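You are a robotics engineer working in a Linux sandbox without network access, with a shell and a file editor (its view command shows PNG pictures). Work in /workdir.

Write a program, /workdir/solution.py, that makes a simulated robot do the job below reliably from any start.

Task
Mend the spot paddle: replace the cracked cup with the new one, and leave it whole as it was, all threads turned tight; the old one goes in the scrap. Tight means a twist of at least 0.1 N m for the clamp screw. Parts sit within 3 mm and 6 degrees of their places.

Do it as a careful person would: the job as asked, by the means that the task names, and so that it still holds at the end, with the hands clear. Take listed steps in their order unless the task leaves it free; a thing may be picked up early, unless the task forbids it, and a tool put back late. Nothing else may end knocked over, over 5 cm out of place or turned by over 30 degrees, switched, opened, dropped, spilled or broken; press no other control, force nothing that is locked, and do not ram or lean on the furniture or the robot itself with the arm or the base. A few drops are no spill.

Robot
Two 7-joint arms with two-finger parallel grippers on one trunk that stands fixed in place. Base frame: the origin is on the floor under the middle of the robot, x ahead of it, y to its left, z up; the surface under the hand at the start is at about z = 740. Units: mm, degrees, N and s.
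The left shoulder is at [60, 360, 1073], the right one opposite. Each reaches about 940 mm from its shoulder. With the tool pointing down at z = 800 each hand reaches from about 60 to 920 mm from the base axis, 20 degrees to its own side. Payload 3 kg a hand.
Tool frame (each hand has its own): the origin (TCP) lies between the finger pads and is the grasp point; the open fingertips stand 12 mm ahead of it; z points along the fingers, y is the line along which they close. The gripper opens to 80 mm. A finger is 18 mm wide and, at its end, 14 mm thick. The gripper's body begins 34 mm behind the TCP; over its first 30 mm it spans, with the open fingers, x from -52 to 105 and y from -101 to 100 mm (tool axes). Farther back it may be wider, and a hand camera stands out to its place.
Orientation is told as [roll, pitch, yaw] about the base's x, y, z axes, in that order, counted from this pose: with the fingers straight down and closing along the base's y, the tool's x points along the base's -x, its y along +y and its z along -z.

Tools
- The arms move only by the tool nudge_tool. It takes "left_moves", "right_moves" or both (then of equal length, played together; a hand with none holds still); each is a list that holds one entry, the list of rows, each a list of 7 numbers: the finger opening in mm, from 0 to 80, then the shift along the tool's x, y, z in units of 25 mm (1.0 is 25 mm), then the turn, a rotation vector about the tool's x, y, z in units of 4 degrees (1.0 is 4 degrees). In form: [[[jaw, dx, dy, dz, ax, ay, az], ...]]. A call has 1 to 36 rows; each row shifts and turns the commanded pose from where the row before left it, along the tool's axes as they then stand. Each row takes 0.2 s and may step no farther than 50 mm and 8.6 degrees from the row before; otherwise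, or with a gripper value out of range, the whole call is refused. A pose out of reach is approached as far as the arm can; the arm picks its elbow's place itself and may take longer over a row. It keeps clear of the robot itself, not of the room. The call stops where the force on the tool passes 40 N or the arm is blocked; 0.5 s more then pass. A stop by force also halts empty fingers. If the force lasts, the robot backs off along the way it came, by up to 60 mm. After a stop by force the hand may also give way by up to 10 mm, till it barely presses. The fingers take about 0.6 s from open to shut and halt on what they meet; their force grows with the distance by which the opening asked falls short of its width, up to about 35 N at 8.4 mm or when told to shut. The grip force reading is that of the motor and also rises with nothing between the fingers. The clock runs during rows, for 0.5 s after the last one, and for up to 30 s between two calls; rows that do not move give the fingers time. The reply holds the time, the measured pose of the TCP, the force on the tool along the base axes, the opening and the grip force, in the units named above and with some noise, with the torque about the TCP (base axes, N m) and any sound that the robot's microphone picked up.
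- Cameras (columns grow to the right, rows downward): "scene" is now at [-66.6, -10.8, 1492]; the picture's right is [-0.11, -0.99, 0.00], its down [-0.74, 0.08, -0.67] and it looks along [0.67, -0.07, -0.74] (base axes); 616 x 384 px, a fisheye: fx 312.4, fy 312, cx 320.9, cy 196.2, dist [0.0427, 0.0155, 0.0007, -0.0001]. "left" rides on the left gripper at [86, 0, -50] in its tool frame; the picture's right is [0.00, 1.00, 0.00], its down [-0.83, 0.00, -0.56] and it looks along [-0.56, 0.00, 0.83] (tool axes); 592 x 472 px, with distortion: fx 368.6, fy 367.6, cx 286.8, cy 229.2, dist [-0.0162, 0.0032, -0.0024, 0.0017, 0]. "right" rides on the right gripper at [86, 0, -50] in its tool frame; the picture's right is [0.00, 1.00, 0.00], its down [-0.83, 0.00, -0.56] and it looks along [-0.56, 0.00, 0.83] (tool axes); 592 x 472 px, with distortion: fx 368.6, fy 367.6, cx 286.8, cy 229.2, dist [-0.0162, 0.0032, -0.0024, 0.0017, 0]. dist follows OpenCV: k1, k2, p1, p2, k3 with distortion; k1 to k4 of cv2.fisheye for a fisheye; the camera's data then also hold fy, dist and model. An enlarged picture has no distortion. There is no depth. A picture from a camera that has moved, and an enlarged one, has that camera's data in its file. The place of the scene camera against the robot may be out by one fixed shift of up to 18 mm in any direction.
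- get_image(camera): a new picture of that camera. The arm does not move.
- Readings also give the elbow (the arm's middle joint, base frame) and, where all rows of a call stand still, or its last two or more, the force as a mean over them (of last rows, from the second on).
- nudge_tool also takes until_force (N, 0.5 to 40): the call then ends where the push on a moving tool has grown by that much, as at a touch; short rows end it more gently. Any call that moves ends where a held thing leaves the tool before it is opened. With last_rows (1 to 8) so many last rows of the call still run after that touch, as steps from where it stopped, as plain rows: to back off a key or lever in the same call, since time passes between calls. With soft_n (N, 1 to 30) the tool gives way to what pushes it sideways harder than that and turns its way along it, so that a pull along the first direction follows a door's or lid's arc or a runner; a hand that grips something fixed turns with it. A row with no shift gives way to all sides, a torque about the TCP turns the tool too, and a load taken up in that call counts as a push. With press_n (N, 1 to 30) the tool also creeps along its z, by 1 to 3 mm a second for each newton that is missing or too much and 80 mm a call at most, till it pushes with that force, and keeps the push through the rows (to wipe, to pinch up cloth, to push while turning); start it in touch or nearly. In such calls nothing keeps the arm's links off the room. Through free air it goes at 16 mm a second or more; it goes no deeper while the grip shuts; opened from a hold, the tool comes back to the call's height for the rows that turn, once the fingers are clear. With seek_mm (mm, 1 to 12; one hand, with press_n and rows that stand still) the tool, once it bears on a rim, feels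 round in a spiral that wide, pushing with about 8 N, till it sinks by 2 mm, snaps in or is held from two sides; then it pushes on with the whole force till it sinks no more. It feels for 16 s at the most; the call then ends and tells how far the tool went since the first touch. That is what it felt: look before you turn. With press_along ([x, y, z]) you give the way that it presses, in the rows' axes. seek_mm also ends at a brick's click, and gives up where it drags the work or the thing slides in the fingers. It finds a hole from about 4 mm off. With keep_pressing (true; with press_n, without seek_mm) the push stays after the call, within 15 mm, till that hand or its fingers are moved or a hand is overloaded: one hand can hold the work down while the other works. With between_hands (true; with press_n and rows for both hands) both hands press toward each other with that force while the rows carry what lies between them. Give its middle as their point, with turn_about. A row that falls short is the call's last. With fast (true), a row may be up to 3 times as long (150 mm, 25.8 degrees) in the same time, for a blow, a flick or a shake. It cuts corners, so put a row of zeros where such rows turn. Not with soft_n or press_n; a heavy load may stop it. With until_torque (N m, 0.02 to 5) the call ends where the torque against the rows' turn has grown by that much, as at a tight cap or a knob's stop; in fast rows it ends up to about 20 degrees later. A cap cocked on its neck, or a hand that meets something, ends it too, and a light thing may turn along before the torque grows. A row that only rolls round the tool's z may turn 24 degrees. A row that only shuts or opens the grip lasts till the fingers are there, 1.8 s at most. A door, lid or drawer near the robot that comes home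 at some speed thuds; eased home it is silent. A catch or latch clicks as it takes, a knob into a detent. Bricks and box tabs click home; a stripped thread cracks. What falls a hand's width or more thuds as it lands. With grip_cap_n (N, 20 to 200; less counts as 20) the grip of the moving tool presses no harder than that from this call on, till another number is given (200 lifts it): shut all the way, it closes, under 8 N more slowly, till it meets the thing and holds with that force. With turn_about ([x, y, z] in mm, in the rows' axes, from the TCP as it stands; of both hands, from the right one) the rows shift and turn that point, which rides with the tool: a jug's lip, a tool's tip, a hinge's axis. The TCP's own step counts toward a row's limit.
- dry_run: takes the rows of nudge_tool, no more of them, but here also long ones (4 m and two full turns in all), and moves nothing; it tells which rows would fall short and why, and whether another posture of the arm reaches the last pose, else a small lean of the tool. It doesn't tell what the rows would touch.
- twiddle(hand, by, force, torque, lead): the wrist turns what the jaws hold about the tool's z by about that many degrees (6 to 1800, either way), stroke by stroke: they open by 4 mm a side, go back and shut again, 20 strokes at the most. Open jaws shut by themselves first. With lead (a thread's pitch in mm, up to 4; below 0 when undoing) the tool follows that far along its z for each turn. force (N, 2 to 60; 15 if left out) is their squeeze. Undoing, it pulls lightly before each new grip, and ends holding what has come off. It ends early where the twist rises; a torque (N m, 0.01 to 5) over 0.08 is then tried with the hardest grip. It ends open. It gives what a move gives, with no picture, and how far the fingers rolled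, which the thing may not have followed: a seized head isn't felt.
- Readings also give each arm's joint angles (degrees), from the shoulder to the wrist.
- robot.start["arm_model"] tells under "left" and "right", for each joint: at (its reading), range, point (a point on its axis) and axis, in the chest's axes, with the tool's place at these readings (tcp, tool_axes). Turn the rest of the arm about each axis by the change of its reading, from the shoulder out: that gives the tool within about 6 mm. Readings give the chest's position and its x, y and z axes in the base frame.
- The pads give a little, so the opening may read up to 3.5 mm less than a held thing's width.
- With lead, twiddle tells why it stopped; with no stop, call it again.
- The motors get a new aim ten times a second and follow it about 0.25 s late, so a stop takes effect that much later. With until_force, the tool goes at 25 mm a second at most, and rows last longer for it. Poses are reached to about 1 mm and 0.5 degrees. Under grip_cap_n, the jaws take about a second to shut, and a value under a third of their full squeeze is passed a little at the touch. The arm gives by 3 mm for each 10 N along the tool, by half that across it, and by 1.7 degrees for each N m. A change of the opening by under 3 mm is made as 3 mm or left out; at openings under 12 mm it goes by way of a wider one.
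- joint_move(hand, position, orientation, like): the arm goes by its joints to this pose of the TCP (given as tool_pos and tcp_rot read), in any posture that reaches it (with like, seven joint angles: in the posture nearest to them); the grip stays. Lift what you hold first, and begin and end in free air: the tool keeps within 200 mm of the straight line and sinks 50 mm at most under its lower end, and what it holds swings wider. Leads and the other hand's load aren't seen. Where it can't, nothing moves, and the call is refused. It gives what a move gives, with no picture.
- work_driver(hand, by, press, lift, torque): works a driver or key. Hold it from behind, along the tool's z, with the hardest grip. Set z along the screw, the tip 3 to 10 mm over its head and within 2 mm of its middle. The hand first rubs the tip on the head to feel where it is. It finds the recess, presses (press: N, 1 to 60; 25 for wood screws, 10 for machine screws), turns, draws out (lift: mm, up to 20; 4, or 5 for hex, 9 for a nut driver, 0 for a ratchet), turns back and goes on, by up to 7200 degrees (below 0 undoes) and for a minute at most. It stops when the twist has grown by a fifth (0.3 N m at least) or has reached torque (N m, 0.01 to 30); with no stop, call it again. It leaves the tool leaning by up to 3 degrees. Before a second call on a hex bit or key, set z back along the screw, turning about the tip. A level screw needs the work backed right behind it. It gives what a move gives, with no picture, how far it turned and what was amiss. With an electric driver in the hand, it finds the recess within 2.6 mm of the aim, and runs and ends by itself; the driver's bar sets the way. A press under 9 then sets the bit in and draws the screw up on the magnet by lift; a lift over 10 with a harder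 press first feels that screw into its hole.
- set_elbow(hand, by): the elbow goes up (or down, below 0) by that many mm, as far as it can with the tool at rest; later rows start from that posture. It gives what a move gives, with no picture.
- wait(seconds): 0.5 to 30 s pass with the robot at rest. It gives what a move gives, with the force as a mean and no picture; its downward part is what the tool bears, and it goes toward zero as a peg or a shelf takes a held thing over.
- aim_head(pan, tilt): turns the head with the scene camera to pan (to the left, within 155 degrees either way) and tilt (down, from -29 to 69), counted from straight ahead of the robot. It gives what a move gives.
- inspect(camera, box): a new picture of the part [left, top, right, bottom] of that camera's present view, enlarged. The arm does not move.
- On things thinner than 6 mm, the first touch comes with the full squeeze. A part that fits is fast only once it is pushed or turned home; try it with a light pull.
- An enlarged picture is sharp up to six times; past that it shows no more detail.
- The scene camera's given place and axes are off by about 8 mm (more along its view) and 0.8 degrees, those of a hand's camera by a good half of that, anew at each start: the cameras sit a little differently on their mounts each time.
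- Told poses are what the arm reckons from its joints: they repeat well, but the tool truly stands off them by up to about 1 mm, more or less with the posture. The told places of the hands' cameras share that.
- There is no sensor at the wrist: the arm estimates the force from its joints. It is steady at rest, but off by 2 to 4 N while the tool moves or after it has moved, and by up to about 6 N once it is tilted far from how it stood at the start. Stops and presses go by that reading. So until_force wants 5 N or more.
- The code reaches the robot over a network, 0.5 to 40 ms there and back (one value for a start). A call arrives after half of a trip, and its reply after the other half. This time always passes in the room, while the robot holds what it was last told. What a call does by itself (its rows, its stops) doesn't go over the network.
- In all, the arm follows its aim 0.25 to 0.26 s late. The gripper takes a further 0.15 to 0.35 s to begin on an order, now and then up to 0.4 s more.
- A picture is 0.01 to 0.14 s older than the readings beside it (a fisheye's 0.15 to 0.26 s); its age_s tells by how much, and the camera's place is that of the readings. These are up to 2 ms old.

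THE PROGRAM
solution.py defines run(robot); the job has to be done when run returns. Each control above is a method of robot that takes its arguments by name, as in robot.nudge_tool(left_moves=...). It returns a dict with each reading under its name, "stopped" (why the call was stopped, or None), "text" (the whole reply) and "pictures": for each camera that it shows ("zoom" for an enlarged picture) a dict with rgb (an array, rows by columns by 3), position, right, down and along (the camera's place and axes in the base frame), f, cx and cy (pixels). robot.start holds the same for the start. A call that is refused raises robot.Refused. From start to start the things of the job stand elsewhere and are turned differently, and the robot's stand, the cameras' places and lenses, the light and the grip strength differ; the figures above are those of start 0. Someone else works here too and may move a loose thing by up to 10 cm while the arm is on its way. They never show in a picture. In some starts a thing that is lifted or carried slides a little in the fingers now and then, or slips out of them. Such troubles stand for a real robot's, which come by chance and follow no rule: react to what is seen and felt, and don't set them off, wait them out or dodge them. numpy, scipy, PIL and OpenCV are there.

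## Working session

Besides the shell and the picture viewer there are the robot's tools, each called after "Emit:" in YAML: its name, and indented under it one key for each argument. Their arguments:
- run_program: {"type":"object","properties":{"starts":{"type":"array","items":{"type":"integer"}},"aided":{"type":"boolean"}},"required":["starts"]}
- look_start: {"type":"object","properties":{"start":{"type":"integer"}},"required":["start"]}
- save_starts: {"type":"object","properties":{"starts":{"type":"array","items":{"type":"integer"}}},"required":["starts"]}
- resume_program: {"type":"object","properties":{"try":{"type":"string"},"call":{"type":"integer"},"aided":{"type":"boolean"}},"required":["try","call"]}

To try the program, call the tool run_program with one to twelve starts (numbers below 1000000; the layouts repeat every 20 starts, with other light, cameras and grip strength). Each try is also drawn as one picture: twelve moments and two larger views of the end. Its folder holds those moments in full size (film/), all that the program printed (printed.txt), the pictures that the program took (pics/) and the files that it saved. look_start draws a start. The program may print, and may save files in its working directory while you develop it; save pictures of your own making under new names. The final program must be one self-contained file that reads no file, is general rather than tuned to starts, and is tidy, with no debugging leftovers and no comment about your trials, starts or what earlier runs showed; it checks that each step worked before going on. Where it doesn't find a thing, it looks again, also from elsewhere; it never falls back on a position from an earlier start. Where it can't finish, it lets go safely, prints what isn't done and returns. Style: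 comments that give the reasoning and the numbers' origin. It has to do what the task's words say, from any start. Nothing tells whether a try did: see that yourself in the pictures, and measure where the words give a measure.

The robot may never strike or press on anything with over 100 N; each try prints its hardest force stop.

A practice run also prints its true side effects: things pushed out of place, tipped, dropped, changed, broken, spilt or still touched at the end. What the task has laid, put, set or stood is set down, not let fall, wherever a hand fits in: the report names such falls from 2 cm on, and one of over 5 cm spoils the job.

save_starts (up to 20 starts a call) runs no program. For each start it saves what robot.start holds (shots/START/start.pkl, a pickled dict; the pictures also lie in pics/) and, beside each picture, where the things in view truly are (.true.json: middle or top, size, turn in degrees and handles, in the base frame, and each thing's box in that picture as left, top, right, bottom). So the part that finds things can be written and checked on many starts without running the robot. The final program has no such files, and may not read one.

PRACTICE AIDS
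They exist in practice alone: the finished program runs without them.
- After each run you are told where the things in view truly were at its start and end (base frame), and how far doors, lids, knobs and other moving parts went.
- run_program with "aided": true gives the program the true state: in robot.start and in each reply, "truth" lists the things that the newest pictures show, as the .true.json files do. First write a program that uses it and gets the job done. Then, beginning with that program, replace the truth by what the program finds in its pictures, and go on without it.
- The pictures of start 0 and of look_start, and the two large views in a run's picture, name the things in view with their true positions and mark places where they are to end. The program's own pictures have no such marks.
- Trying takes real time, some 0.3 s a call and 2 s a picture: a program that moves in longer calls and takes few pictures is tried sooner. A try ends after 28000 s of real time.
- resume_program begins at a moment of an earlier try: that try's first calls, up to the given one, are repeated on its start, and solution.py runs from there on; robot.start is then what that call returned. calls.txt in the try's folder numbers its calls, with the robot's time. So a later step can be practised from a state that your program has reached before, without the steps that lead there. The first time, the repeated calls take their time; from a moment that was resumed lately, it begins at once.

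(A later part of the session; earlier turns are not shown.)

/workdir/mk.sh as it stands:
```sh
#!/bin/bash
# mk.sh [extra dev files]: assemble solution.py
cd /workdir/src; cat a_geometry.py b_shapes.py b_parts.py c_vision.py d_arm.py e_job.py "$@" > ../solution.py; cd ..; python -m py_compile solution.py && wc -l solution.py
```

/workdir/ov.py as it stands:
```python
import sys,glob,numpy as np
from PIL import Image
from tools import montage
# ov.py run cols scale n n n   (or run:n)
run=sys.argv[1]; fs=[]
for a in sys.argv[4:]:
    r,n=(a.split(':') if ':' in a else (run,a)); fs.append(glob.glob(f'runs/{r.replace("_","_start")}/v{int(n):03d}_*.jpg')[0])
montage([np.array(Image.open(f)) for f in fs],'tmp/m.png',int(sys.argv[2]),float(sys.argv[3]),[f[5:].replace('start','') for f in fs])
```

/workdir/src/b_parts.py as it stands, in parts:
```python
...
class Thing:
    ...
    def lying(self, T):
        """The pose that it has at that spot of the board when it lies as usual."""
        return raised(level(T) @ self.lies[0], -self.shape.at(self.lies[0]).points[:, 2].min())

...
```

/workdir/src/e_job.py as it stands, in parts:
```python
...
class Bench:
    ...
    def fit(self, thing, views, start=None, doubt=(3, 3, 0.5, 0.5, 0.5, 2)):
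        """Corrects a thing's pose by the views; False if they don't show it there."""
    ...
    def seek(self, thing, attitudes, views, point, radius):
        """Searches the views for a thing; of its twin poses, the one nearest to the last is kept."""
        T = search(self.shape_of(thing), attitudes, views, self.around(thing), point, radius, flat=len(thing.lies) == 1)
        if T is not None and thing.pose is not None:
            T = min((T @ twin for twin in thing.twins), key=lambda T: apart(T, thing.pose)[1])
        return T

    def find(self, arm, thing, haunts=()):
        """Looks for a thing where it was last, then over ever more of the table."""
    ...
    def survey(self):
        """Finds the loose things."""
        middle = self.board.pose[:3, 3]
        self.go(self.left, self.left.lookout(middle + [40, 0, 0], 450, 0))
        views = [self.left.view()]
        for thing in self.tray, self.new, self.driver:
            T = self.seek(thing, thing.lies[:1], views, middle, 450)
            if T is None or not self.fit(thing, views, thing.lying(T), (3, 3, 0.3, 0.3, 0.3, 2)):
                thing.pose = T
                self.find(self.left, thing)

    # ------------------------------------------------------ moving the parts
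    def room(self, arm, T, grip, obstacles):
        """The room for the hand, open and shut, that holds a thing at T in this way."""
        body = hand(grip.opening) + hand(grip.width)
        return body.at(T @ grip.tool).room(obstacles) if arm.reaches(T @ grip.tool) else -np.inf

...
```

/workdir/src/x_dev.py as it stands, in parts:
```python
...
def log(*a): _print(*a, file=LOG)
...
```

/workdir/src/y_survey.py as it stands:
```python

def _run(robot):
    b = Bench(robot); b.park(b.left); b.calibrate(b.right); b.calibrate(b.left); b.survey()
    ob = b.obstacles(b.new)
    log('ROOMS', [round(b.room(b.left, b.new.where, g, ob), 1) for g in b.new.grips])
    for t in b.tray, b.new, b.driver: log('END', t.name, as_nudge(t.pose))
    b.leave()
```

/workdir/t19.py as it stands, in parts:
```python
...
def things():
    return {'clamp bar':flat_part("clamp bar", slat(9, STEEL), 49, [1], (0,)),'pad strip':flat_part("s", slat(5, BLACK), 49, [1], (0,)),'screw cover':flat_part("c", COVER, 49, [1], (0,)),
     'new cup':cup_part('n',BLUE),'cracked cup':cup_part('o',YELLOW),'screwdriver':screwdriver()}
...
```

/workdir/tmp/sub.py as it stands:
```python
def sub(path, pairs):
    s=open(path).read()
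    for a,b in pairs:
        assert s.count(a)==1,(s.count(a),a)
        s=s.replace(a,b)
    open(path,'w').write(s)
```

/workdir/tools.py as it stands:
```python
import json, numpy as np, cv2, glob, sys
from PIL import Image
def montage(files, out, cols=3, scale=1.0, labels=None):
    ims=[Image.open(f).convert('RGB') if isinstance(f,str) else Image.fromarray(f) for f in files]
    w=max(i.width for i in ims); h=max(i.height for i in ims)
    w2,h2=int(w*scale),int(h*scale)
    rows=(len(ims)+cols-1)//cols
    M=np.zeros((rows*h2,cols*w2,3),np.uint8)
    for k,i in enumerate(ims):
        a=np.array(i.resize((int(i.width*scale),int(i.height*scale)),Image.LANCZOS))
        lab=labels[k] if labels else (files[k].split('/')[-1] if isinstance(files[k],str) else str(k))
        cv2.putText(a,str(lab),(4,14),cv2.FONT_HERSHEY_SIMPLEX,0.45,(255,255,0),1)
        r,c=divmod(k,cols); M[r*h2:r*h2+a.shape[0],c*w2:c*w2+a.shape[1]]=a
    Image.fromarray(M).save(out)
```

Emit:
run_program:
  starts: [305,224,184,165,142,244]
  aided: true

```text
start 305: the program ran to its end; ended at 100 s after 35 calls; force stops 0; side effects: none; picture: runs/048_start305/film.png
truly, at the start (base frame, mm): new cup middle [485.0, 229.0, 765.0], turned -173.0 degrees; clamp bar middle [405.0, -50.0, 801.0], turned -90.0 degrees; screw cover middle [405.0, -50.0, 813.0], turned -90.0 degrees; cracked cup middle [364.0, -50.0, 783.0], turned -90.0 degrees; scrap top [525.0, -190.0, 752.0], turned -90.0 degrees; red scrap tray middle [525.0, -190.0, 760.0], turned -90.0 degrees; spot paddle leaflet middle [726.0, 7.0, 873.0], turned -92.0 degrees; cross screwdriver middle [385.0, -308.0, 763.0], turned 0.0 degrees; spot paddle board middle [435.0, -50.0, 756.0], turned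 -90.0 degrees; paddle carrier middle [377.0, -50.0, 780.0], turned -90.0 degrees; grey sorting bin middle [900.0, -445.0, 767.0], turned -90.0 degrees
truly, at the end (base frame, mm): new cup middle [485.0, 229.0, 765.0], turned -173.0 degrees; clamp bar middle [405.0, -50.0, 801.0], turned -90.0 degrees; screw cover middle [405.0, -50.0, 813.0], turned -90.0 degrees; cracked cup middle [364.0, -50.0, 783.0], turned -90.0 degrees; scrap top [525.0, -190.0, 752.0], turned -90.0 degrees; sponge middle [590.0, 720.0, 820.0]; disinfectant spray middle [580.0, 867.0, 917.0], turned 0.0 degrees; cross screwdriver middle [385.0, -308.0, 763.0], turned 0.0 degrees
truly, parts that move: disinfectant spray trigger turns from 0 (shut) to 22 (open) degrees: -0 at the start, -0 to -0 on the way, -0 at the end
cpu 39

start 224: the program ran to its end; ended at 65 s after 23 calls; force stops 0; side effects: none; picture: runs/048_start224/film.png
truly, at the start (base frame, mm): new cup middle [669.0, 193.0, 765.0], turned -109.0 degrees; rubber pad strip middle [505.0, -100.0, 794.0], turned -90.0 degrees; clamp bar middle [505.0, -100.0, 801.0], turned -90.0 degrees; screw cover middle [505.0, -100.0, 813.0], turned -90.0 degrees; cracked cup middle [464.0, -100.0, 783.0], turned -90.0 degrees; scrap top [625.0, -240.0, 752.0], turned -90.0 degrees; cross screwdriver middle [485.0, -358.0, 763.0], turned 0.0 degrees; spot paddle board middle [535.0, -100.0, 756.0], turned -90.0 degrees; spot paddle leaflet middle [861.0, -134.0, 873.0], turned -95.0 degrees; red scrap tray middle [625.0, -240.0, 760.0], turned -90.0 degrees; paddle carrier middle [477.0, -100.0, 780.0], turned -90.0 degrees; yellow sorting bin middle [1000.0, 295.0, 767.0], turned -90.0 degrees
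truly, at the end (base frame, mm): new cup middle [669.0, 193.0, 765.0], turned -109.0 degrees; rubber pad strip middle [505.0, -100.0, 794.0], turned -90.0 degrees; clamp bar middle [505.0, -100.0, 801.0], turned -90.0 degrees; screw cover middle [505.0, -100.0, 813.0], turned -90.0 degrees; cracked cup middle [464.0, -100.0, 783.0], turned -90.0 degrees; scrap top [625.0, -240.0, 752.0], turned -90.0 degrees; disinfectant spray trigger middle [680.0, 780.0, 979.0], turned to -0.0 degrees (shut 0.0, open 22.0); sponge middle [690.0, 670.0, 820.0]; disinfectant spray middle [680.0, 817.0, 917.0], turned 0.0 degrees; cross screwdriver middle [485.0, -358.0, 763.0], turned 0.0 degrees
truly, parts that move: disinfectant spray trigger turns from 0 (shut) to 22 (open) degrees: -0 at the start, -0 to -0 on the way, -0 at the end
cpu 20

start 184: the program ran to its end; ended at 65 s after 23 calls; force stops 0; side effects: none; picture: runs/048_start184/film.png
truly, at the start (base frame, mm): new cup middle [669.0, 193.0, 765.0], turned -109.0 degrees; rubber pad strip middle [505.0, -100.0, 794.0], turned -90.0 degrees; clamp bar middle [505.0, -100.0, 801.0], turned -90.0 degrees; screw cover middle [505.0, -100.0, 813.0], turned -90.0 degrees; cracked cup middle [464.0, -100.0, 783.0], turned -90.0 degrees; scrap top [625.0, -240.0, 752.0], turned -90.0 degrees; cross screwdriver middle [485.0, -358.0, 763.0], turned 0.0 degrees; red scrap tray middle [625.0, -240.0, 760.0], turned -90.0 degrees; paddle carrier middle [477.0, -100.0, 780.0], turned -90.0 degrees; spot paddle board middle [535.0, -100.0, 756.0], turned -90.0 degrees; spot paddle leaflet middle [861.0, -134.0, 873.0], turned -95.0 degrees
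truly, at the end (base frame, mm): new cup middle [669.0, 193.0, 765.0], turned -109.0 degrees; rubber pad strip middle [505.0, -100.0, 794.0], turned -90.0 degrees; clamp bar middle [505.0, -100.0, 801.0], turned -90.0 degrees; screw cover middle [505.0, -100.0, 813.0], turned -90.0 degrees; cracked cup middle [464.0, -100.0, 783.0], turned -90.0 degrees; scrap top [625.0, -240.0, 752.0], turned -90.0 degrees; sponge middle [690.0, 670.0, 820.0]; disinfectant spray middle [680.0, 817.0, 917.0], turned 0.0 degrees; cross screwdriver middle [485.0, -358.0, 763.0], turned 0.0 degrees
cpu 20

start 165: the program ran to its end; ended at 63 s after 23 calls; force stops 0; side effects: none; picture: runs/048_start165/film.png
truly, at the start (base frame, mm): new cup middle [485.0, 229.0, 765.0], turned -173.0 degrees; rubber pad strip middle [405.0, -50.0, 794.0], turned -90.0 degrees; clamp bar middle [405.0, -50.0, 801.0], turned -90.0 degrees; screw cover middle [405.0, -50.0, 813.0], turned -90.0 degrees; cracked cup middle [364.0, -50.0, 783.0], turned -90.0 degrees; scrap top [525.0, -190.0, 752.0], turned -90.0 degrees; red scrap tray middle [525.0, -190.0, 760.0], turned -90.0 degrees; cross screwdriver middle [385.0, -308.0, 763.0], turned 0.0 degrees; spot paddle leaflet middle [726.0, 7.0, 873.0], turned -92.0 degrees; paddle carrier middle [377.0, -50.0, 780.0], turned -90.0 degrees; spot paddle board middle [435.0, -50.0, 756.0], turned -90.0 degrees
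truly, at the end (base frame, mm): new cup middle [485.0, 229.0, 765.0], turned -173.0 degrees; rubber pad strip middle [405.0, -50.0, 794.0], turned -90.0 degrees; clamp bar middle [405.0, -50.0, 801.0], turned -90.0 degrees; screw cover middle [405.0, -50.0, 813.0], turned -90.0 degrees; cracked cup middle [364.0, -50.0, 783.0], turned -90.0 degrees; scrap top [525.0, -190.0, 752.0], turned -90.0 degrees; sponge middle [590.0, 720.0, 820.0]; disinfectant spray middle [580.0, 867.0, 917.0], turned 0.0 degrees; cross screwdriver middle [385.0, -308.0, 763.0], turned 0.0 degrees
truly, parts that move: disinfectant spray trigger turns from 0 (shut) to 22 (open) degrees: -0 at the start, -0 to -0 on the way, -0 at the end
cpu 20

start 142: the program ran to its end; ended at 63 s after 23 calls; force stops 0; side effects: none; picture: runs/048_start142/film.png
truly, at the start (base frame, mm): new cup middle [695.0, 250.0, 765.0], turned -90.0 degrees; clamp bar middle [555.0, 50.0, 801.0], turned -90.0 degrees; screw cover middle [555.0, 50.0, 813.0], turned -90.0 degrees; cracked cup middle [514.0, 50.0, 783.0], turned -90.0 degrees; scrap top [675.0, -90.0, 752.0], turned -90.0 degrees; cross screwdriver middle [535.0, -208.0, 763.0], turned 0.0 degrees; red scrap tray middle [675.0, -90.0, 760.0], turned -90.0 degrees; paddle carrier middle [527.0, 50.0, 780.0], turned -90.0 degrees; spot paddle leaflet middle [881.0, 18.0, 873.0], turned -87.0 degrees; spot paddle board middle [585.0, 50.0, 756.0], turned -90.0 degrees
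truly, at the end (base frame, mm): new cup middle [695.0, 250.0, 765.0], turned -90.0 degrees; rubber pad strip middle [555.0, 50.0, 794.0], turned -90.0 degrees; clamp bar middle [555.0, 50.0, 801.0], turned -90.0 degrees; screw cover middle [555.0, 50.0, 813.0], turned -90.0 degrees; cracked cup middle [514.0, 50.0, 783.0], turned -90.0 degrees; scrap top [675.0, -90.0, 752.0], turned -90.0 degrees; sponge middle [740.0, 820.0, 820.0]
cpu 20

start 244: the program ran to its end; ended at 65 s after 23 calls; force stops 0; side effects: none; picture: runs/048_start244/film.png
truly, at the start (base frame, mm): new cup middle [669.0, 193.0, 765.0], turned -109.0 degrees; rubber pad strip middle [505.0, -100.0, 794.0], turned -90.0 degrees; clamp bar middle [505.0, -100.0, 801.0], turned -90.0 degrees; screw cover middle [505.0, -100.0, 813.0], turned -90.0 degrees; cracked cup middle [464.0, -100.0, 783.0], turned -90.0 degrees; scrap top [625.0, -240.0, 752.0], turned -90.0 degrees; cross screwdriver middle [485.0, -358.0, 763.0], turned 0.0 degrees; red scrap tray middle [625.0, -240.0, 760.0], turned -90.0 degrees; paddle carrier middle [477.0, -100.0, 780.0], turned -90.0 degrees; spot paddle board middle [535.0, -100.0, 756.0], turned -90.0 degrees; spot paddle leaflet middle [861.0, -134.0, 873.0], turned -95.0 degrees
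truly, at the end (base frame, mm): new cup middle [669.0, 193.0, 765.0], turned -109.0 degrees; rubber pad strip middle [505.0, -100.0, 794.0], turned -90.0 degrees; clamp bar middle [505.0, -100.0, 801.0], turned -90.0 degrees; screw cover middle [505.0, -100.0, 813.0], turned -90.0 degrees; cracked cup middle [464.0, -100.0, 783.0], turned -90.0 degrees; scrap top [625.0, -240.0, 752.0], turned -90.0 degrees; sponge middle [690.0, 670.0, 820.0]; disinfectant spray middle [680.0, 817.0, 917.0], turned 0.0 degrees; cross screwdriver middle [485.0, -358.0, 763.0], turned 0.0 degrees
truly, parts that move: disinfectant spray trigger turns from 0 (shut) to 22 (open) degrees: -0 at the start, -0 to -0 on the way, -0 at the end
cpu 20
```

```bash
cd /workdir && for d in runs/048_*; do echo == $d; grep -v "^  " $d/log.txt | grep -v calibrate | cut -c1-190; done
```

```text
== runs/048_start142
SEEK v1 scrap tray (array([676.7, -92.1, 745.4,   0.2,  -0.2, -89.9]), [0.77, 0.32], 'ERR [ 1.7 -2.1 -2.2] yaw -89.9 tilt 0/0') 3.9
FIT v2 scrap tray True 0.74 0.97 at [675.1 -90.9 748.    0.    0.  -90.7]  ERR [ 0.  -0.9  0.3] yaw 89.3 tilt 0/0
SEEK v3 new cup (array([737.1, 250.7, 769.6,  -0. ,  -1. ,  -0.5]), [0.85, 0.95], 'ERR [ 1.2  1.1 -1.9] yaw -0.5 tilt 1/0') 3.5
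FIT v4 new cup True 0.86 0.99 at [735.9 250.1 770.7   0.   -0.1  -0.5]  ERR [-0.1  0.4 -0.2] yaw -0.5 tilt 0/0
SEEK v5 screwdriver (array([ 464.7, -208. ,  764.1,    2.9,    4. ,   -0.5]), [0.73, 0.98], 'ERR [-1.9 -0.5 -3.7] yaw 89.4 tilt 5/0') 1.5
FIT v6 screwdriver True 0.81 0.92 at [ 463.6 -207.4  764.8    0.     2.3   -0.7]  ERR [-2.9 -0.3 -1. ] yaw 89.3 tilt 2/0
ROOMS [np.float64(17.2), np.float64(9.7), np.float64(17.2), np.float64(25.2), np.float64(14.4), np.float64(25.2), np.float64(17.2), np.float64(17.2), np.float64(17.2), np.float64(25.2), np.f
END scrap tray [675.1 -90.9 748.    0.    0.  -90.7]
END new cup [735.9 250.1 770.7   0.   -0.1  -0.5]
END screwdriver [ 463.6 -207.4  764.8    0.     2.3   -0.7]
== runs/048_start165
SEEK v1 scrap tray (array([ 527.7, -191.8,  746.1,    0.1,    0.1,   90. ]), [0.72, 0.78], 'ERR [ 2.8 -1.8 -1.5] yaw -90.0 tilt 0/0') 4.0
FIT v2 scrap tray True 0.69 0.97 at [ 526.1 -190.7  748.    -0.     0.1   89.9]  ERR [ 1.1 -0.7  0.3] yaw 89.9 tilt 0/0
SEEK v3 new cup (array([495. , 193. , 766.6,   0.6,   0.4, -82.9]), [0.74, 0.75], 'ERR [ 5.   4.7 -3.8] yaw 0.1 tilt 1/0') 3.2
FIT v4 new cup True 0.77 0.94 at [492.1 190.  770.7  -0.   -0.  -83.2]  ERR [ 2.3  1.7 -0.2] yaw -0.2 tilt 0/0
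SEEK v5 screwdriver (array([ 772.3, -316.9,  755. ,   -0.8,    0.6,  -93. ]), [0.6, 1.0], 'ERR [383.6 -77.4  -7.8] yaw -3.0 tilt 1/0') 1.5
FIT v6 screwdriver True 0.52 1.00 at [ 772.5 -316.7  764.8    1.8    1.8  -91.7]  ERR [385.4 -77.2  -0.9] yaw -1.7 tilt 2/0
ROOMS [np.float64(16.8), -inf, np.float64(16.8), np.float64(24.8), -inf, np.float64(24.8), np.float64(16.8), np.float64(16.8), np.float64(16.8), np.float64(24.8), np.float64(24.8), np.float6
END scrap tray [ 526.1 -190.7  748.    -0.     0.1   89.9]
END new cup [492.1 190.  770.7  -0.   -0.  -83.2]
END screwdriver [ 772.5 -316.7  764.8    1.8    1.8  -91.7]
== runs/048_start184
SEEK v1 scrap tray (array([ 625.5, -240.9,  747.2,   -1. ,    0.2,   89.7]), [0.71, 0.96], 'ERR [ 0.4 -0.7 -0.5] yaw 89.7 tilt 1/0') 4.0
FIT v2 scrap tray True 0.70 0.96 at [ 624.6 -240.2  748.    -0.1   -0.    89.8]  ERR [-0.4 -0.2  0.4] yaw 89.8 tilt 0/0
SEEK v3 new cup (array([707.8, 181.6, 771.5,  -9. ,  -1.5, -18.7]), [0.79, 0.81], 'ERR [ 0.   0.7 -1.4] yaw 0.0 tilt 9/9') 3.3
FIT v4 new cup True 0.52 0.82 at [708.9 184.4 770.7  -0.   -0.  -17.4]  ERR [ 0.8  3.6 -0.1] yaw 1.6 tilt 0/9
SEEK v5 screwdriver (array([ 416.3, -359.3,  761.5,   -5.3,    5.2,   -2.5]), [0.69, 0.98], 'ERR [-0.5 -4.6 -7.6] yaw 87.7 tilt 7/0') 1.5
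FIT v6 screwdriver True 0.71 0.93 at [ 413.1 -356.9  764.8   -0.     2.3    0.7]  ERR [-3.4  2.  -1. ] yaw -89.3 tilt 2/0
ROOMS [np.float64(9.4), np.float64(-2.9), np.float64(17.0), np.float64(13.5), np.float64(-1.3), np.float64(22.6), np.float64(17.0), np.float64(11.1), np.float64(17.0), np.float64(25.0), np.f
END scrap tray [ 624.6 -240.2  748.    -0.1   -0.    89.8]
END new cup [708.9 184.4 770.7  -0.   -0.  -17.4]
END screwdriver [ 413.1 -356.9  764.8   -0.     2.3    0.7]
== runs/048_start224
SEEK v1 scrap tray (array([ 622.8, -240.4,  748.6,   -1.5,   -1.3,  -91.2]), [0.58, 0.97], 'ERR [-2.2 -0.   1. ] yaw 88.8 tilt 2/0') 4.0
FIT v2 scrap tray True 0.62 0.97 at [ 622.8 -239.6  748.    -0.1    0.1  -90.5]  ERR [-2.2  0.4  0.3] yaw 89.5 tilt 0/0
SEEK v3 new cup (array([705.7, 180.1, 773.7,  -9.2,  -1.8, -19.2]), [0.75, 0.74], 'ERR [-2.  -0.5  0.6] yaw -0.5 tilt 9/9') 3.3
FIT v4 new cup True 0.50 0.80 at [708.1 184.3 770.8  -0.   -0.  -17.7]  ERR [-0.   3.8 -0.1] yaw 1.3 tilt 0/9
SEEK v5 screwdriver (array([ 410.7, -351. ,  772.3,   -1.9,    9.3,   -4. ]), [0.66, 1.0], 'ERR [-6.8  2.  -1.7] yaw 86.1 tilt 9/0') 1.5
FIT v6 screwdriver True 0.60 0.87 at [ 411.5 -354.6  764.9    0.     2.4    0.1]  ERR [-5.   3.5 -1. ] yaw -89.9 tilt 2/0
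ROOMS [np.float64(9.7), np.float64(-3.6), np.float64(17.0), np.float64(13.7), np.float64(-1.0), np.float64(22.6), np.float64(17.0), np.float64(11.6), np.float64(17.0), np.float64(25.0), np.f
END scrap tray [ 622.8 -239.6  748.    -0.1    0.1  -90.5]
END new cup [708.1 184.3 770.8  -0.   -0.  -17.7]
END screwdriver [ 411.5 -354.6  764.9   -0.     2.4    0.1]
== runs/048_start244
SEEK v1 scrap tray (array([ 623.3, -239.3,  749.3,    0.6,   -0.3,   89.9]), [0.69, 0.96], 'ERR [-1.7  0.6  1.6] yaw 89.9 tilt 1/0') 4.1
FIT v2 scrap tray True 0.67 0.97 at [ 624.3 -239.8  748.     0.     0.1   89.8]  ERR [-0.6  0.2  0.4] yaw 89.8 tilt 0/0
SEEK v3 new cup (array([707. , 181. , 773.7,  -9.2,  -1.9, -18.9]), [0.77, 0.73], 'ERR [-0.7  0.2  0.5] yaw -0.2 tilt 9/9') 3.4
FIT v4 new cup True 0.51 0.79 at [709.6 185.4 770.8  -0.   -0.  -17.3]  ERR [ 1.5  4.6 -0.1] yaw 1.7 tilt 0/9
SEEK v5 screwdriver (array([ 417.2, -365.4,  751.6,    6.9,   -2.1,    4.1]), [0.6, 0.96], 'ERR [ 0.5 -2.7 -8.6] yaw -85.8 tilt 7/0') 1.6
FIT v6 screwdriver True 0.71 0.89 at [ 413.4 -356.6  764.7   -0.     2.2    0.9]  ERR [-3.1  2.5 -1. ] yaw -89.1 tilt 2/0
ROOMS [np.float64(8.9), np.float64(-3.3), np.float64(16.9), np.float64(13.1), np.float64(-1.8), np.float64(22.5), np.float64(16.9), np.float64(10.8), np.float64(16.9), np.float64(24.9), np.f
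END scrap tray [ 624.3 -239.8  748.     0.     0.1   89.8]
END new cup [709.6 185.4 770.8  -0.   -0.  -17.3]
END screwdriver [ 413.4 -356.6  764.7   -0.     2.2    0.9]
== runs/048_start305
SEEK v1 scrap tray (array([ 526. , -191.7,  747.4,   -0.1,   -0.4,    0.3]), [0.71, 0.97], 'ERR [ 0.9 -1.6 -0.2] yaw 0.3 tilt 0/0') 4.1
FIT v2 scrap tray True 0.70 0.97 at [ 524.9 -191.3  748.    -0.     0.    -0.1]  ERR [-0.1 -1.3  0.3] yaw -0.1 tilt 0/0
SEEK v3 new cup (array([ 431.8,  233.9,  784.7,  -16.2,    1.3, -168.6]), [0.42, 0.93], 'ERR [-14.7  12.5   6.3] yaw -86.5 tilt 11/0') 3.3
FIT v4 new cup False 0.34 0.85 at [ 429.3  239.9  770.7   -0.     0.  -171.5]  ERR [-15.1  16.9  -0.1] yaw -88.5 tilt 0/0
> find left new cup
SEEK v5 new cup (array([490.6, 189.1, 770.6,   0.2,   0.2, -83. ]), [0.85, 0.79], 'ERR [ 0.7  0.9 -0. ] yaw -0.0 tilt 0/0') 8.9
SEEK v6 new cup (array([ 490.7,  189.1,  758.9, -134.8,  119.3,    0.1]), [0.57, 0.82], 'ERR [ 0.7  0.8 -0.2] yaw -0.0 tilt 180/0') 9.6
FIT v7 new cup True 0.79 0.81 at [490.7 189.3 770.9  -0.   -0.1 -83.2] moved [-51.1  55.   -2.6   9.8   7.2  85.8] ERR [ 0.8  1.  -0.1] yaw -0.2 tilt 0/0
SEEK v8 screwdriver (array([ 312.8, -308.5,  764.8,    2.8,   -0.1,    2.8]), [0.6, 0.88], 'ERR [-3.7  2.8  2.1] yaw -87.2 tilt 3/0') 1.4
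FIT v9 screwdriver True 0.68 0.81 at [ 313.3 -308.   764.8   -0.1    2.3    2.6]  ERR [-3.3  3.1 -0.9] yaw -87.4 tilt 2/0
ROOMS [np.float64(16.9), -inf, np.float64(16.9), np.float64(24.9), -inf, np.float64(24.9), np.float64(16.9), np.float64(16.9), np.float64(16.9), np.float64(24.9), np.float64(24.9), np.float6
END scrap tray [ 524.9 -191.3  748.    -0.     0.    -0.1]
END new cup [490.7 189.3 770.9  -0.   -0.1 -83.2]
END screwdriver [ 313.3 -308.   764.8   -0.1    2.3    2.6]
```

```bash
cd /workdir && python ov.py 048_165 2 1.2 5 6
```

```text
(no output)
```

View /workdir/tmp/m.png

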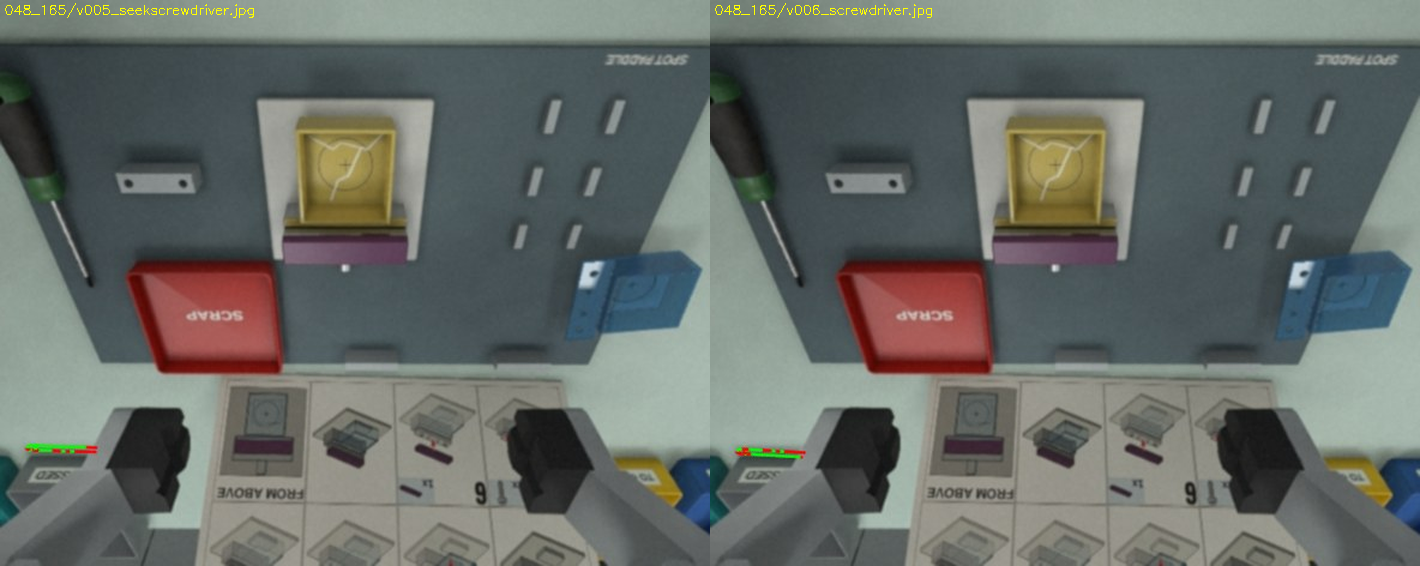

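```bash
cd /workdir && python - <<'E'
import sys; sys.path.insert(0,'tmp')
from sub import sub
sub('src/e_job.py',[
('''        """Finds the loose things."""
''','''        """Finds the loose things.  From afar a glimpse of something else may pass for one, so that only tells where to look first."""
'''),
('''            T = self.seek(thing, thing.lies[:1], views, middle, 450)
            if T is None or not self.fit(thing, views, thing.lying(T), (3, 3, 0.3, 0.3, 0.3, 2)):
                thing.pose = T
                self.find(self.left, thing)
''','''            thing.pose = self.seek(thing, thing.lies[:1], views, middle, 350)
            self.find(self.left, thing)
'''),
])
sub('src/y_survey.py',[("    log('ROOMS', [round(b.room(b.left, b.new.where, g, ob), 1) for g in b.new.grips])\n","")])
E
./mk.sh x_dev.py y_survey.py
```

```text
1636 solution.py
```

Emit:
run_program:
  starts: [165,321,322,323,324,326,327,328,329,330]
  aided: true

```text
start 165: the program ran to its end; ended at 150 s after 59 calls; force stops 0; side effects: none; picture: runs/049_start165/film.png
truly, at the start (base frame, mm): new cup middle [485.0, 229.0, 765.0], turned -173.0 degrees; rubber pad strip middle [405.0, -50.0, 794.0], turned -90.0 degrees; clamp bar middle [405.0, -50.0, 801.0], turned -90.0 degrees; screw cover middle [405.0, -50.0, 813.0], turned -90.0 degrees; cracked cup middle [364.0, -50.0, 783.0], turned -90.0 degrees; scrap top [525.0, -190.0, 752.0], turned -90.0 degrees; red scrap tray middle [525.0, -190.0, 760.0], turned -90.0 degrees; cross screwdriver middle [385.0, -308.0, 763.0], turned 0.0 degrees; spot paddle leaflet middle [726.0, 7.0, 873.0], turned -92.0 degrees; paddle carrier middle [377.0, -50.0, 780.0], turned -90.0 degrees; spot paddle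 board middle [435.0, -50.0, 756.0], turned -90.0 degrees
truly, at the end (base frame, mm): new cup middle [485.0, 229.0, 765.0], turned -173.0 degrees; clamp bar middle [405.0, -50.0, 801.0], turned -90.0 degrees; screw cover middle [405.0, -50.0, 813.0], turned -90.0 degrees; cracked cup middle [364.0, -50.0, 783.0], turned -90.0 degrees; scrap top [525.0, -190.0, 752.0], turned -90.0 degrees; sponge middle [590.0, 720.0, 820.0]; disinfectant spray middle [580.0, 867.0, 917.0], turned 0.0 degrees; cross screwdriver middle [385.0, -308.0, 763.0], turned 0.0 degrees
truly, parts that move: disinfectant spray trigger turns from 0 (shut) to 22 (open) degrees: -0 at the start, -0 to -0 on the way, -0 at the end
cpu 54

start 321: the program ran to its end; ended at 164 s after 62 calls; force stops 0; side effects: none; picture: runs/049_start321/film.png
truly, at the start (base frame, mm): new cup middle [629.0, -31.0, 765.0], turned 11.0 degrees; clamp bar middle [505.0, -50.0, 801.0], turned -90.0 degrees; screw cover middle [505.0, -50.0, 813.0], turned -90.0 degrees; cracked cup middle [464.0, -50.0, 783.0], turned -90.0 degrees; scrap top [625.0, -190.0, 752.0], turned -90.0 degrees; spot paddle leaflet middle [836.0, -3.0, 873.0], turned -94.0 degrees; cross screwdriver middle [485.0, -308.0, 763.0], turned 0.0 degrees; spot paddle board middle [535.0, -50.0, 756.0], turned -90.0 degrees; paddle carrier middle [477.0, -50.0, 780.0], turned -90.0 degrees; red scrap tray middle [625.0, -190.0, 760.0], turned -90.0 degrees
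truly, at the end (base frame, mm): new cup middle [629.0, -31.0, 765.0], turned 11.0 degrees; clamp bar middle [505.0, -50.0, 801.0], turned -90.0 degrees; screw cover middle [505.0, -50.0, 813.0], turned -90.0 degrees; cracked cup middle [464.0, -50.0, 783.0], turned -90.0 degrees; scrap top [625.0, -190.0, 752.0], turned -90.0 degrees; sponge middle [690.0, 720.0, 820.0]; disinfectant spray middle [680.0, 867.0, 917.0], turned 0.0 degrees; cross screwdriver middle [485.0, -308.0, 763.0], turned 0.0 degrees
cpu 55

start 322: the program ran to its end; ended at 153 s after 59 calls; force stops 0; side effects: none; picture: runs/049_start322/film.png
truly, at the start (base frame, mm): new cup middle [695.0, 250.0, 765.0], turned -90.0 degrees; rubber pad strip middle [555.0, 50.0, 794.0], turned -90.0 degrees; clamp bar middle [555.0, 50.0, 801.0], turned -90.0 degrees; screw cover middle [555.0, 50.0, 813.0], turned -90.0 degrees; cracked cup middle [514.0, 50.0, 783.0], turned -90.0 degrees; scrap top [675.0, -90.0, 752.0], turned -90.0 degrees; cross screwdriver middle [535.0, -208.0, 763.0], turned 0.0 degrees; paddle carrier middle [527.0, 50.0, 780.0], turned -90.0 degrees; red scrap tray middle [675.0, -90.0, 760.0], turned -90.0 degrees; spot paddle board middle [585.0, 50.0, 756.0], turned -90.0 degrees; spot paddle leaflet middle [881.0, 18.0, 873.0], turned -87.0 degrees
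truly, at the end (base frame, mm): new cup middle [695.0, 250.0, 765.0], turned -90.0 degrees; clamp bar middle [555.0, 50.0, 801.0], turned -90.0 degrees; screw cover middle [555.0, 50.0, 813.0], turned -90.0 degrees; cracked cup middle [514.0, 50.0, 783.0], turned -90.0 degrees; scrap top [675.0, -90.0, 752.0], turned -90.0 degrees; sponge middle [740.0, 820.0, 820.0]
truly, parts that move: disinfectant spray trigger turns from 0 (shut) to 22 (open) degrees: -0 at the start, -0 to -0 on the way, -0 at the end
cpu 55

start 323: the program ran to its end; ended at 151 s after 59 calls; force stops 0; side effects: none; picture: runs/049_start323/film.png
truly, at the start (base frame, mm): new cup middle [523.0, 139.0, 765.0], turned -83.0 degrees; clamp bar middle [405.0, 0.0, 801.0], turned -90.0 degrees; screw cover middle [405.0, 0.0, 813.0], turned -90.0 degrees; cracked cup middle [364.0, 0.0, 783.0], turned -90.0 degrees; scrap top [525.0, -140.0, 752.0], turned -90.0 degrees; spot paddle leaflet middle [745.0, -25.0, 873.0], turned -85.0 degrees; red scrap tray middle [525.0, -140.0, 760.0], turned -90.0 degrees; spot paddle board middle [435.0, 0.0, 756.0], turned -90.0 degrees; cross screwdriver middle [385.0, -258.0, 763.0], turned 0.0 degrees; paddle carrier middle [377.0, 0.0, 780.0], turned -90.0 degrees
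truly, at the end (base frame, mm): new cup middle [523.0, 139.0, 765.0], turned -83.0 degrees; clamp bar middle [405.0, 0.0, 801.0], turned -90.0 degrees; screw cover middle [405.0, 0.0, 813.0], turned -90.0 degrees; cracked cup middle [364.0, 0.0, 783.0], turned -90.0 degrees; scrap top [525.0, -140.0, 752.0], turned -90.0 degrees; sponge middle [590.0, 770.0, 820.0]; disinfectant spray middle [580.0, 917.0, 917.0], turned 0.0 degrees
truly, parts that move: disinfectant spray trigger turns from 0 (shut) to 22 (open) degrees: -0 at the start, -0 to -0 on the way, -0 at the end
cpu 55

start 324: the program ran to its end; ended at 162 s after 62 calls; force stops 0; side effects: none; picture: runs/049_start324/film.png
truly, at the start (base frame, mm): new cup middle [669.0, 193.0, 765.0], turned -109.0 degrees; rubber pad strip middle [505.0, -100.0, 794.0], turned -90.0 degrees; clamp bar middle [505.0, -100.0, 801.0], turned -90.0 degrees; screw cover middle [505.0, -100.0, 813.0], turned -90.0 degrees; cracked cup middle [464.0, -100.0, 783.0], turned -90.0 degrees; scrap top [625.0, -240.0, 752.0], turned -90.0 degrees; cross screwdriver middle [485.0, -358.0, 763.0], turned 0.0 degrees; red scrap tray middle [625.0, -240.0, 760.0], turned -90.0 degrees; paddle carrier middle [477.0, -100.0, 780.0], turned -90.0 degrees; spot paddle board middle [535.0, -100.0, 756.0], turned -90.0 degrees; spot paddle leaflet middle [861.0, -134.0, 873.0], turned -95.0 degrees
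truly, at the end (base frame, mm): new cup middle [669.0, 193.0, 765.0], turned -109.0 degrees; clamp bar middle [505.0, -100.0, 801.0], turned -90.0 degrees; screw cover middle [505.0, -100.0, 813.0], turned -90.0 degrees; cracked cup middle [464.0, -100.0, 783.0], turned -90.0 degrees; scrap top [625.0, -240.0, 752.0], turned -90.0 degrees; sponge middle [690.0, 670.0, 820.0]; disinfectant spray middle [680.0, 817.0, 917.0], turned 0.0 degrees; cross screwdriver middle [485.0, -358.0, 763.0], turned 0.0 degrees
cpu 55

start 326: the program ran to its end; ended at 152 s after 59 calls; force stops 0; side effects: none; picture: runs/049_start326/film.png
truly, at the start (base frame, mm): new cup middle [597.0, 69.0, 765.0], turned -128.0 degrees; rubber pad strip middle [455.0, -50.0, 794.0], turned -90.0 degrees; clamp bar middle [455.0, -50.0, 801.0], turned -90.0 degrees; screw cover middle [455.0, -50.0, 813.0], turned -90.0 degrees; cracked cup middle [414.0, -50.0, 783.0], turned -90.0 degrees; scrap top [575.0, -190.0, 752.0], turned -90.0 degrees; cross screwdriver middle [435.0, -308.0, 763.0], turned 0.0 degrees; red scrap tray middle [575.0, -190.0, 760.0], turned -90.0 degrees; paddle carrier middle [427.0, -50.0, 780.0], turned -90.0 degrees; spot paddle board middle [485.0, -50.0, 756.0], turned -90.0 degrees; spot paddle leaflet middle [797.0, -92.0, 873.0], turned -86.0 degrees
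truly, at the end (base frame, mm): new cup middle [597.0, 69.0, 765.0], turned -128.0 degrees; clamp bar middle [455.0, -50.0, 801.0], turned -90.0 degrees; screw cover middle [455.0, -50.0, 813.0], turned -90.0 degrees; cracked cup middle [414.0, -50.0, 783.0], turned -90.0 degrees; scrap top [575.0, -190.0, 752.0], turned -90.0 degrees; sponge middle [640.0, 720.0, 820.0]; disinfectant spray middle [630.0, 867.0, 917.0], turned 0.0 degrees; cross screwdriver middle [435.0, -308.0, 763.0], turned 0.0 degrees
truly, parts that move: disinfectant spray trigger turns from 0 (shut) to 22 (open) degrees: -0 at the start, -0 to -0 on the way, -0 at the end
cpu 55

start 327: the program ran to its end; ended at 150 s after 59 calls; force stops 0; side effects: none; picture: runs/049_start327/film.png
truly, at the start (base frame, mm): new cup middle [591.0, 112.0, 765.0], turned 88.0 degrees; rubber pad strip middle [455.0, 0.0, 794.0], turned -90.0 degrees; clamp bar middle [455.0, 0.0, 801.0], turned -90.0 degrees; screw cover middle [455.0, 0.0, 813.0], turned -90.0 degrees; cracked cup middle [414.0, 0.0, 783.0], turned -90.0 degrees; scrap top [575.0, -140.0, 752.0], turned -90.0 degrees; cross screwdriver middle [435.0, -258.0, 763.0], turned 0.0 degrees; red scrap tray middle [575.0, -140.0, 760.0], turned -90.0 degrees; paddle carrier middle [427.0, 0.0, 780.0], turned -90.0 degrees; spot paddle board middle [485.0, 0.0, 756.0], turned -90.0 degrees
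truly, at the end (base frame, mm): new cup middle [591.0, 112.0, 765.0], turned 88.0 degrees; clamp bar middle [455.0, 0.0, 801.0], turned -90.0 degrees; screw cover middle [455.0, 0.0, 813.0], turned -90.0 degrees; cracked cup middle [414.0, 0.0, 783.0], turned -90.0 degrees; scrap top [575.0, -140.0, 752.0], turned -90.0 degrees; sponge middle [640.0, 770.0, 820.0]; disinfectant spray middle [630.0, 917.0, 917.0], turned 0.0 degrees
truly, parts that move: disinfectant spray trigger turns from 0 (shut) to 22 (open) degrees: -0 at the start, -0 to -0 on the way, -0 at the end
cpu 56

start 328: the program ran to its end; ended at 164 s after 62 calls; force stops 0; side effects: none; picture: runs/049_start328/film.png
truly, at the start (base frame, mm): new cup middle [647.0, 48.0, 765.0], turned -126.0 degrees; rubber pad strip middle [505.0, -100.0, 794.0], turned -90.0 degrees; clamp bar middle [505.0, -100.0, 801.0], turned -90.0 degrees; screw cover middle [505.0, -100.0, 813.0], turned -90.0 degrees; cracked cup middle [464.0, -100.0, 783.0], turned -90.0 degrees; scrap top [625.0, -240.0, 752.0], turned -90.0 degrees; cross screwdriver middle [485.0, -358.0, 763.0], turned 0.0 degrees; red scrap tray middle [625.0, -240.0, 760.0], turned -90.0 degrees; paddle carrier middle [477.0, -100.0, 780.0], turned -90.0 degrees; spot paddle board middle [535.0, -100.0, 756.0], turned -90.0 degrees; spot paddle leaflet middle [836.0, -73.0, 873.0], turned -90.0 degrees
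truly, at the end (base frame, mm): new cup middle [647.0, 48.0, 765.0], turned -126.0 degrees; clamp bar middle [505.0, -100.0, 801.0], turned -90.0 degrees; screw cover middle [505.0, -100.0, 813.0], turned -90.0 degrees; cracked cup middle [464.0, -100.0, 783.0], turned -90.0 degrees; scrap top [625.0, -240.0, 752.0], turned -90.0 degrees; disinfectant spray trigger middle [680.0, 780.0, 979.0], turned to -0.0 degrees (shut 0.0, open 22.0); sponge middle [690.0, 670.0, 820.0]; disinfectant spray middle [680.0, 817.0, 917.0], turned 0.0 degrees; cross screwdriver middle [485.0, -358.0, 763.0], turned 0.0 degrees
truly, parts that move: disinfectant spray trigger turns from 0 (shut) to 22 (open) degrees: -0 at the start, -0 to -0 on the way, -0 at the end
cpu 56

start 329: the program ran to its end; ended at 151 s after 59 calls; force stops 0; side effects: none; picture: runs/049_start329/film.png
truly, at the start (base frame, mm): new cup middle [595.0, 200.0, 765.0], turned -90.0 degrees; rubber pad strip middle [455.0, 0.0, 794.0], turned -90.0 degrees; clamp bar middle [455.0, 0.0, 801.0], turned -90.0 degrees; screw cover middle [455.0, 0.0, 813.0], turned -90.0 degrees; cracked cup middle [414.0, 0.0, 783.0], turned -90.0 degrees; scrap top [575.0, -140.0, 752.0], turned -90.0 degrees; cross screwdriver middle [435.0, -258.0, 763.0], turned 0.0 degrees; red scrap tray middle [575.0, -140.0, 760.0], turned -90.0 degrees; paddle carrier middle [427.0, 0.0, 780.0], turned -90.0 degrees; spot paddle board middle [485.0, 0.0, 756.0], turned -90.0 degrees; spot paddle leaflet middle [779.0, -4.0, 873.0], turned -92.0 degrees
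truly, at the end (base frame, mm): new cup middle [595.0, 200.0, 765.0], turned -90.0 degrees; clamp bar middle [455.0, 0.0, 801.0], turned -90.0 degrees; screw cover middle [455.0, 0.0, 813.0], turned -90.0 degrees; cracked cup middle [414.0, 0.0, 783.0], turned -90.0 degrees; scrap top [575.0, -140.0, 752.0], turned -90.0 degrees; sponge middle [640.0, 770.0, 820.0]; disinfectant spray middle [630.0, 917.0, 917.0], turned 0.0 degrees
truly, parts that move: disinfectant spray trigger turns from 0 (shut) to 22 (open) degrees: -0 at the start, -0 to -0 on the way, -0 at the end
cpu 56

start 330: the program ran to its end; ended at 172 s after 67 calls; force stops 0; side effects: none; picture: runs/049_start330/film.png
truly, at the start (base frame, mm): new cup middle [563.0, 223.0, 765.0], turned 171.0 degrees; clamp bar middle [405.0, -50.0, 801.0], turned -90.0 degrees; screw cover middle [405.0, -50.0, 813.0], turned -90.0 degrees; cracked cup middle [364.0, -50.0, 783.0], turned -90.0 degrees; scrap top [525.0, -190.0, 752.0], turned -90.0 degrees; red scrap tray middle [525.0, -190.0, 760.0], turned -90.0 degrees; spot paddle leaflet middle [756.0, -105.0, 873.0], turned -82.0 degrees; cross screwdriver middle [385.0, -308.0, 763.0], turned 0.0 degrees; spot paddle board middle [435.0, -50.0, 756.0], turned -90.0 degrees; paddle carrier middle [377.0, -50.0, 780.0], turned -90.0 degrees; grey sorting bin middle [900.0, -445.0, 767.0], turned -90.0 degrees
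truly, at the end (base frame, mm): new cup middle [563.0, 223.0, 765.0], turned 171.0 degrees; clamp bar middle [405.0, -50.0, 801.0], turned -90.0 degrees; screw cover middle [405.0, -50.0, 813.0], turned -90.0 degrees; cracked cup middle [364.0, -50.0, 783.0], turned -90.0 degrees; scrap top [525.0, -190.0, 752.0], turned -90.0 degrees; sponge middle [590.0, 720.0, 820.0]; disinfectant spray middle [580.0, 867.0, 917.0], turned 0.0 degrees; cross screwdriver middle [385.0, -308.0, 763.0], turned 0.0 degrees
cpu 60
```

```bash
cd /workdir; for d in runs/049_*; do echo == $d; grep "^FIT" $d/log.txt | sed -E 's/at \[[^]]*\]//; s/moved \[[^]]*\]//' | cut -c1-150; done; grep -v "^  " runs/049_start330/log.txt | cut -c1-170
```

```text
== runs/049_start165
FIT v3 scrap tray True 0.79 0.97   ERR [1.  0.7 0.8] yaw 89.9 tilt 0/0
FIT v7 new cup True 0.86 0.79   ERR [ 0.9  1.2 -0.1] yaw -0.4 tilt 0/0
FIT v11 screwdriver True 0.72 0.89   ERR [ 0.5 -0.3 -3.1] yaw 88.7 tilt 12/0
== runs/049_start321
FIT v3 scrap tray True 0.83 0.97   ERR [-0.   0.3  0.5] yaw -0.1 tilt 0/0
FIT v7 new cup True 0.82 0.92   ERR [ 0.5 -0.2  0.1] yaw -0.4 tilt 0/0
FIT v11 screwdriver True 0.68 0.93   ERR [-2.3 -0.5 -3.2] yaw 90.0 tilt 3/0
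== runs/049_start322
FIT v3 scrap tray True 0.87 0.97   ERR [0.6 0.3 0.9] yaw -89.9 tilt 0/0
FIT v7 new cup True 0.80 0.91   ERR [-0.4  0.3 -0.1] yaw 0.1 tilt 1/0
FIT v11 screwdriver True 0.72 0.90   ERR [-1.6 -0.  -2.6] yaw 89.4 tilt 8/0
== runs/049_start323
FIT v3 scrap tray True 0.89 0.97   ERR [-1.2 -0.3 -0.4] yaw 89.9 tilt 0/0
FIT v7 new cup True 0.80 0.93   ERR [-1.1 -0.9 -1.3] yaw 0.2 tilt 1/0
FIT v11 screwdriver True 0.73 0.90   ERR [-4.2 -0.2 -4. ] yaw 88.7 tilt 13/0
== runs/049_start324
FIT v3 scrap tray True 0.78 0.97   ERR [-0.8 -0.2  0.5] yaw -0.1 tilt 0/0
FIT v7 new cup True 0.79 0.69   ERR [-0.4 -0.4 -0.2] yaw 0.3 tilt 9/9
FIT v11 screwdriver True 0.62 0.92   ERR [-2.9 -1.3 -3.5] yaw 89.8 tilt 3/0
== runs/049_start326
FIT v3 scrap tray True 0.83 0.97   ERR [-0.9 -0.   1.2] yaw -0.5 tilt 0/0
FIT v7 new cup True 0.82 0.95   ERR [-1.1  0.2 -0.1] yaw -0.6 tilt 0/0
FIT v11 screwdriver True 0.72 0.90   ERR [-2.6 -0.  -3.2] yaw 89.1 tilt 4/0
== runs/049_start327
FIT v3 scrap tray True 0.82 0.97   ERR [0.4 0.4 1. ] yaw 89.7 tilt 0/0
FIT v7 new cup True 0.86 0.92   ERR [ 0.8 -0.2  0.3] yaw -0.4 tilt 0/0
FIT v11 screwdriver True 0.68 0.89   ERR [-0.3 -0.1 -2.7] yaw 88.8 tilt 10/0
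== runs/049_start328
FIT v3 scrap tray True 0.82 0.97   ERR [0.3 0.  0.6] yaw 89.9 tilt 0/0
FIT v7 new cup True 0.83 0.94   ERR [-0.3  0.5 -0.2] yaw -0.3 tilt 0/0
FIT v11 screwdriver True 0.69 0.87   ERR [-1.6 -0.6 -2. ] yaw 89.3 tilt 8/0
== runs/049_start329
FIT v3 scrap tray True 0.88 0.97   ERR [-0.3 -0.   1.3] yaw 0.1 tilt 0/0
FIT v7 new cup True 0.85 0.92   ERR [-1.2 -0.1  0. ] yaw 0.0 tilt 0/0
FIT v11 screwdriver True 0.76 0.91   ERR [-3.2 -0.3 -2.4] yaw 89.1 tilt 11/0
== runs/049_start330
FIT v3 scrap tray True 0.75 0.97   ERR [0.3 0.1 1.2] yaw 0.0 tilt 0/0
FIT v7 new cup True 0.81 0.61   ERR [0.5 0.6 0.2] yaw 0.1 tilt 0/0
FIT v11 screwdriver True 0.59 0.90   ERR [-1.8 -0.2 -2.2] yaw 89.9 tilt 4/0
> calibrate right
> calibrate left
SEEK v1 scrap tray (array([ 527.5, -191.2,  746.5,    0.6,   -0.2,  179.4]), [0.65, 0.93], 'ERR [ 2.6 -1.2 -1.2] yaw -0.6 tilt 0/0') 3.9
> find left scrap tray
SEEK v2 scrap tray (array([ 525.4, -189.9,  748.4,    0.1,   -0.4, -179.9]), [0.77, 0.96], 'ERR [0.3 0.1 0.7] yaw 0.1 tilt 0/0') 10.5
FIT v3 scrap tray True 0.75 0.97 at [ 525.2 -189.9  748.9   -0.5    0.3 -180. ] moved [ 2.3 -1.3  2.4 -0.   0.1  0.7] ERR [0.3 0.1 1.2] yaw 0.0 tilt 0/0
SEEK v4 new cup (array([560.7, 186.9, 765.7,   2.4,   2.5, -98.4]), [0.74, 0.8], 'ERR [ 3.7  4.7 -3. ] yaw 0.6 tilt 3/0') 3.1
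> find left new cup
SEEK v5 new cup (array([556.9, 182.9, 770.8,  -0.3,  -0.1, -99.1]), [0.84, 0.69], 'ERR [ 0.4  0.3 -0.3] yaw -0.1 tilt 0/0') 8.4
SEEK v6 new cup (array([557. , 182.6, 770.8,  -0.3,  -0.4, -99. ]), [0.82, 0.7], 'ERR [ 0.5  0.  -0.4] yaw -0.0 tilt 0/0') 8.7
FIT v7 new cup True 0.81 0.61 at [557.2 183.1 771.1  -0.2  -0.1 -98.9] moved [ 3.9 -2.9  5.7  0.2 -3.1 -0.5] ERR [0.5 0.6 0.2] yaw 0.1 tilt 0/0
SEEK v8 screwdriver (array([ 315.9, -308.4,  761.5,   -0.2,    2.9,   -1.2]), [0.59, 0.96], 'ERR [-0.6 -1.8 -4.9] yaw 88.9 tilt 3/0') 1.3
> find left screwdriver
SEEK v9 screwdriver (array([ 314.4, -307.7,  762.8,   -1.2,    1.9,   -0.5]), [0.64, 0.87], 'ERR [-2.1 -0.3 -2.5] yaw 89.6 tilt 2/0') 3.4
SEEK v10 screwdriver (array([ 314.1, -308.1,  764.4,   10.6,    3.2,   -0.5]), [0.64, 0.85], 'ERR [-2.4 -0.4 -2.5] yaw 89.2 tilt 11/0') 3.4
FIT v11 screwdriver True 0.59 0.90 at [ 314.7 -308.   764.9   -1.3    3.4   -0.1] moved [-1.4  0.4  3.4 -1.1  0.6  1. ] ERR [-1.8 -0.2 -2.2] yaw 89.9 tilt 4/0
END scrap tray [ 525.2 -189.9  748.9   -0.5    0.3 -180. ]
END new cup [557.2 183.1 771.1  -0.2  -0.1 -98.9]
END screwdriver [ 314.7 -308.   764.9    0.     3.4   -0.2]
```

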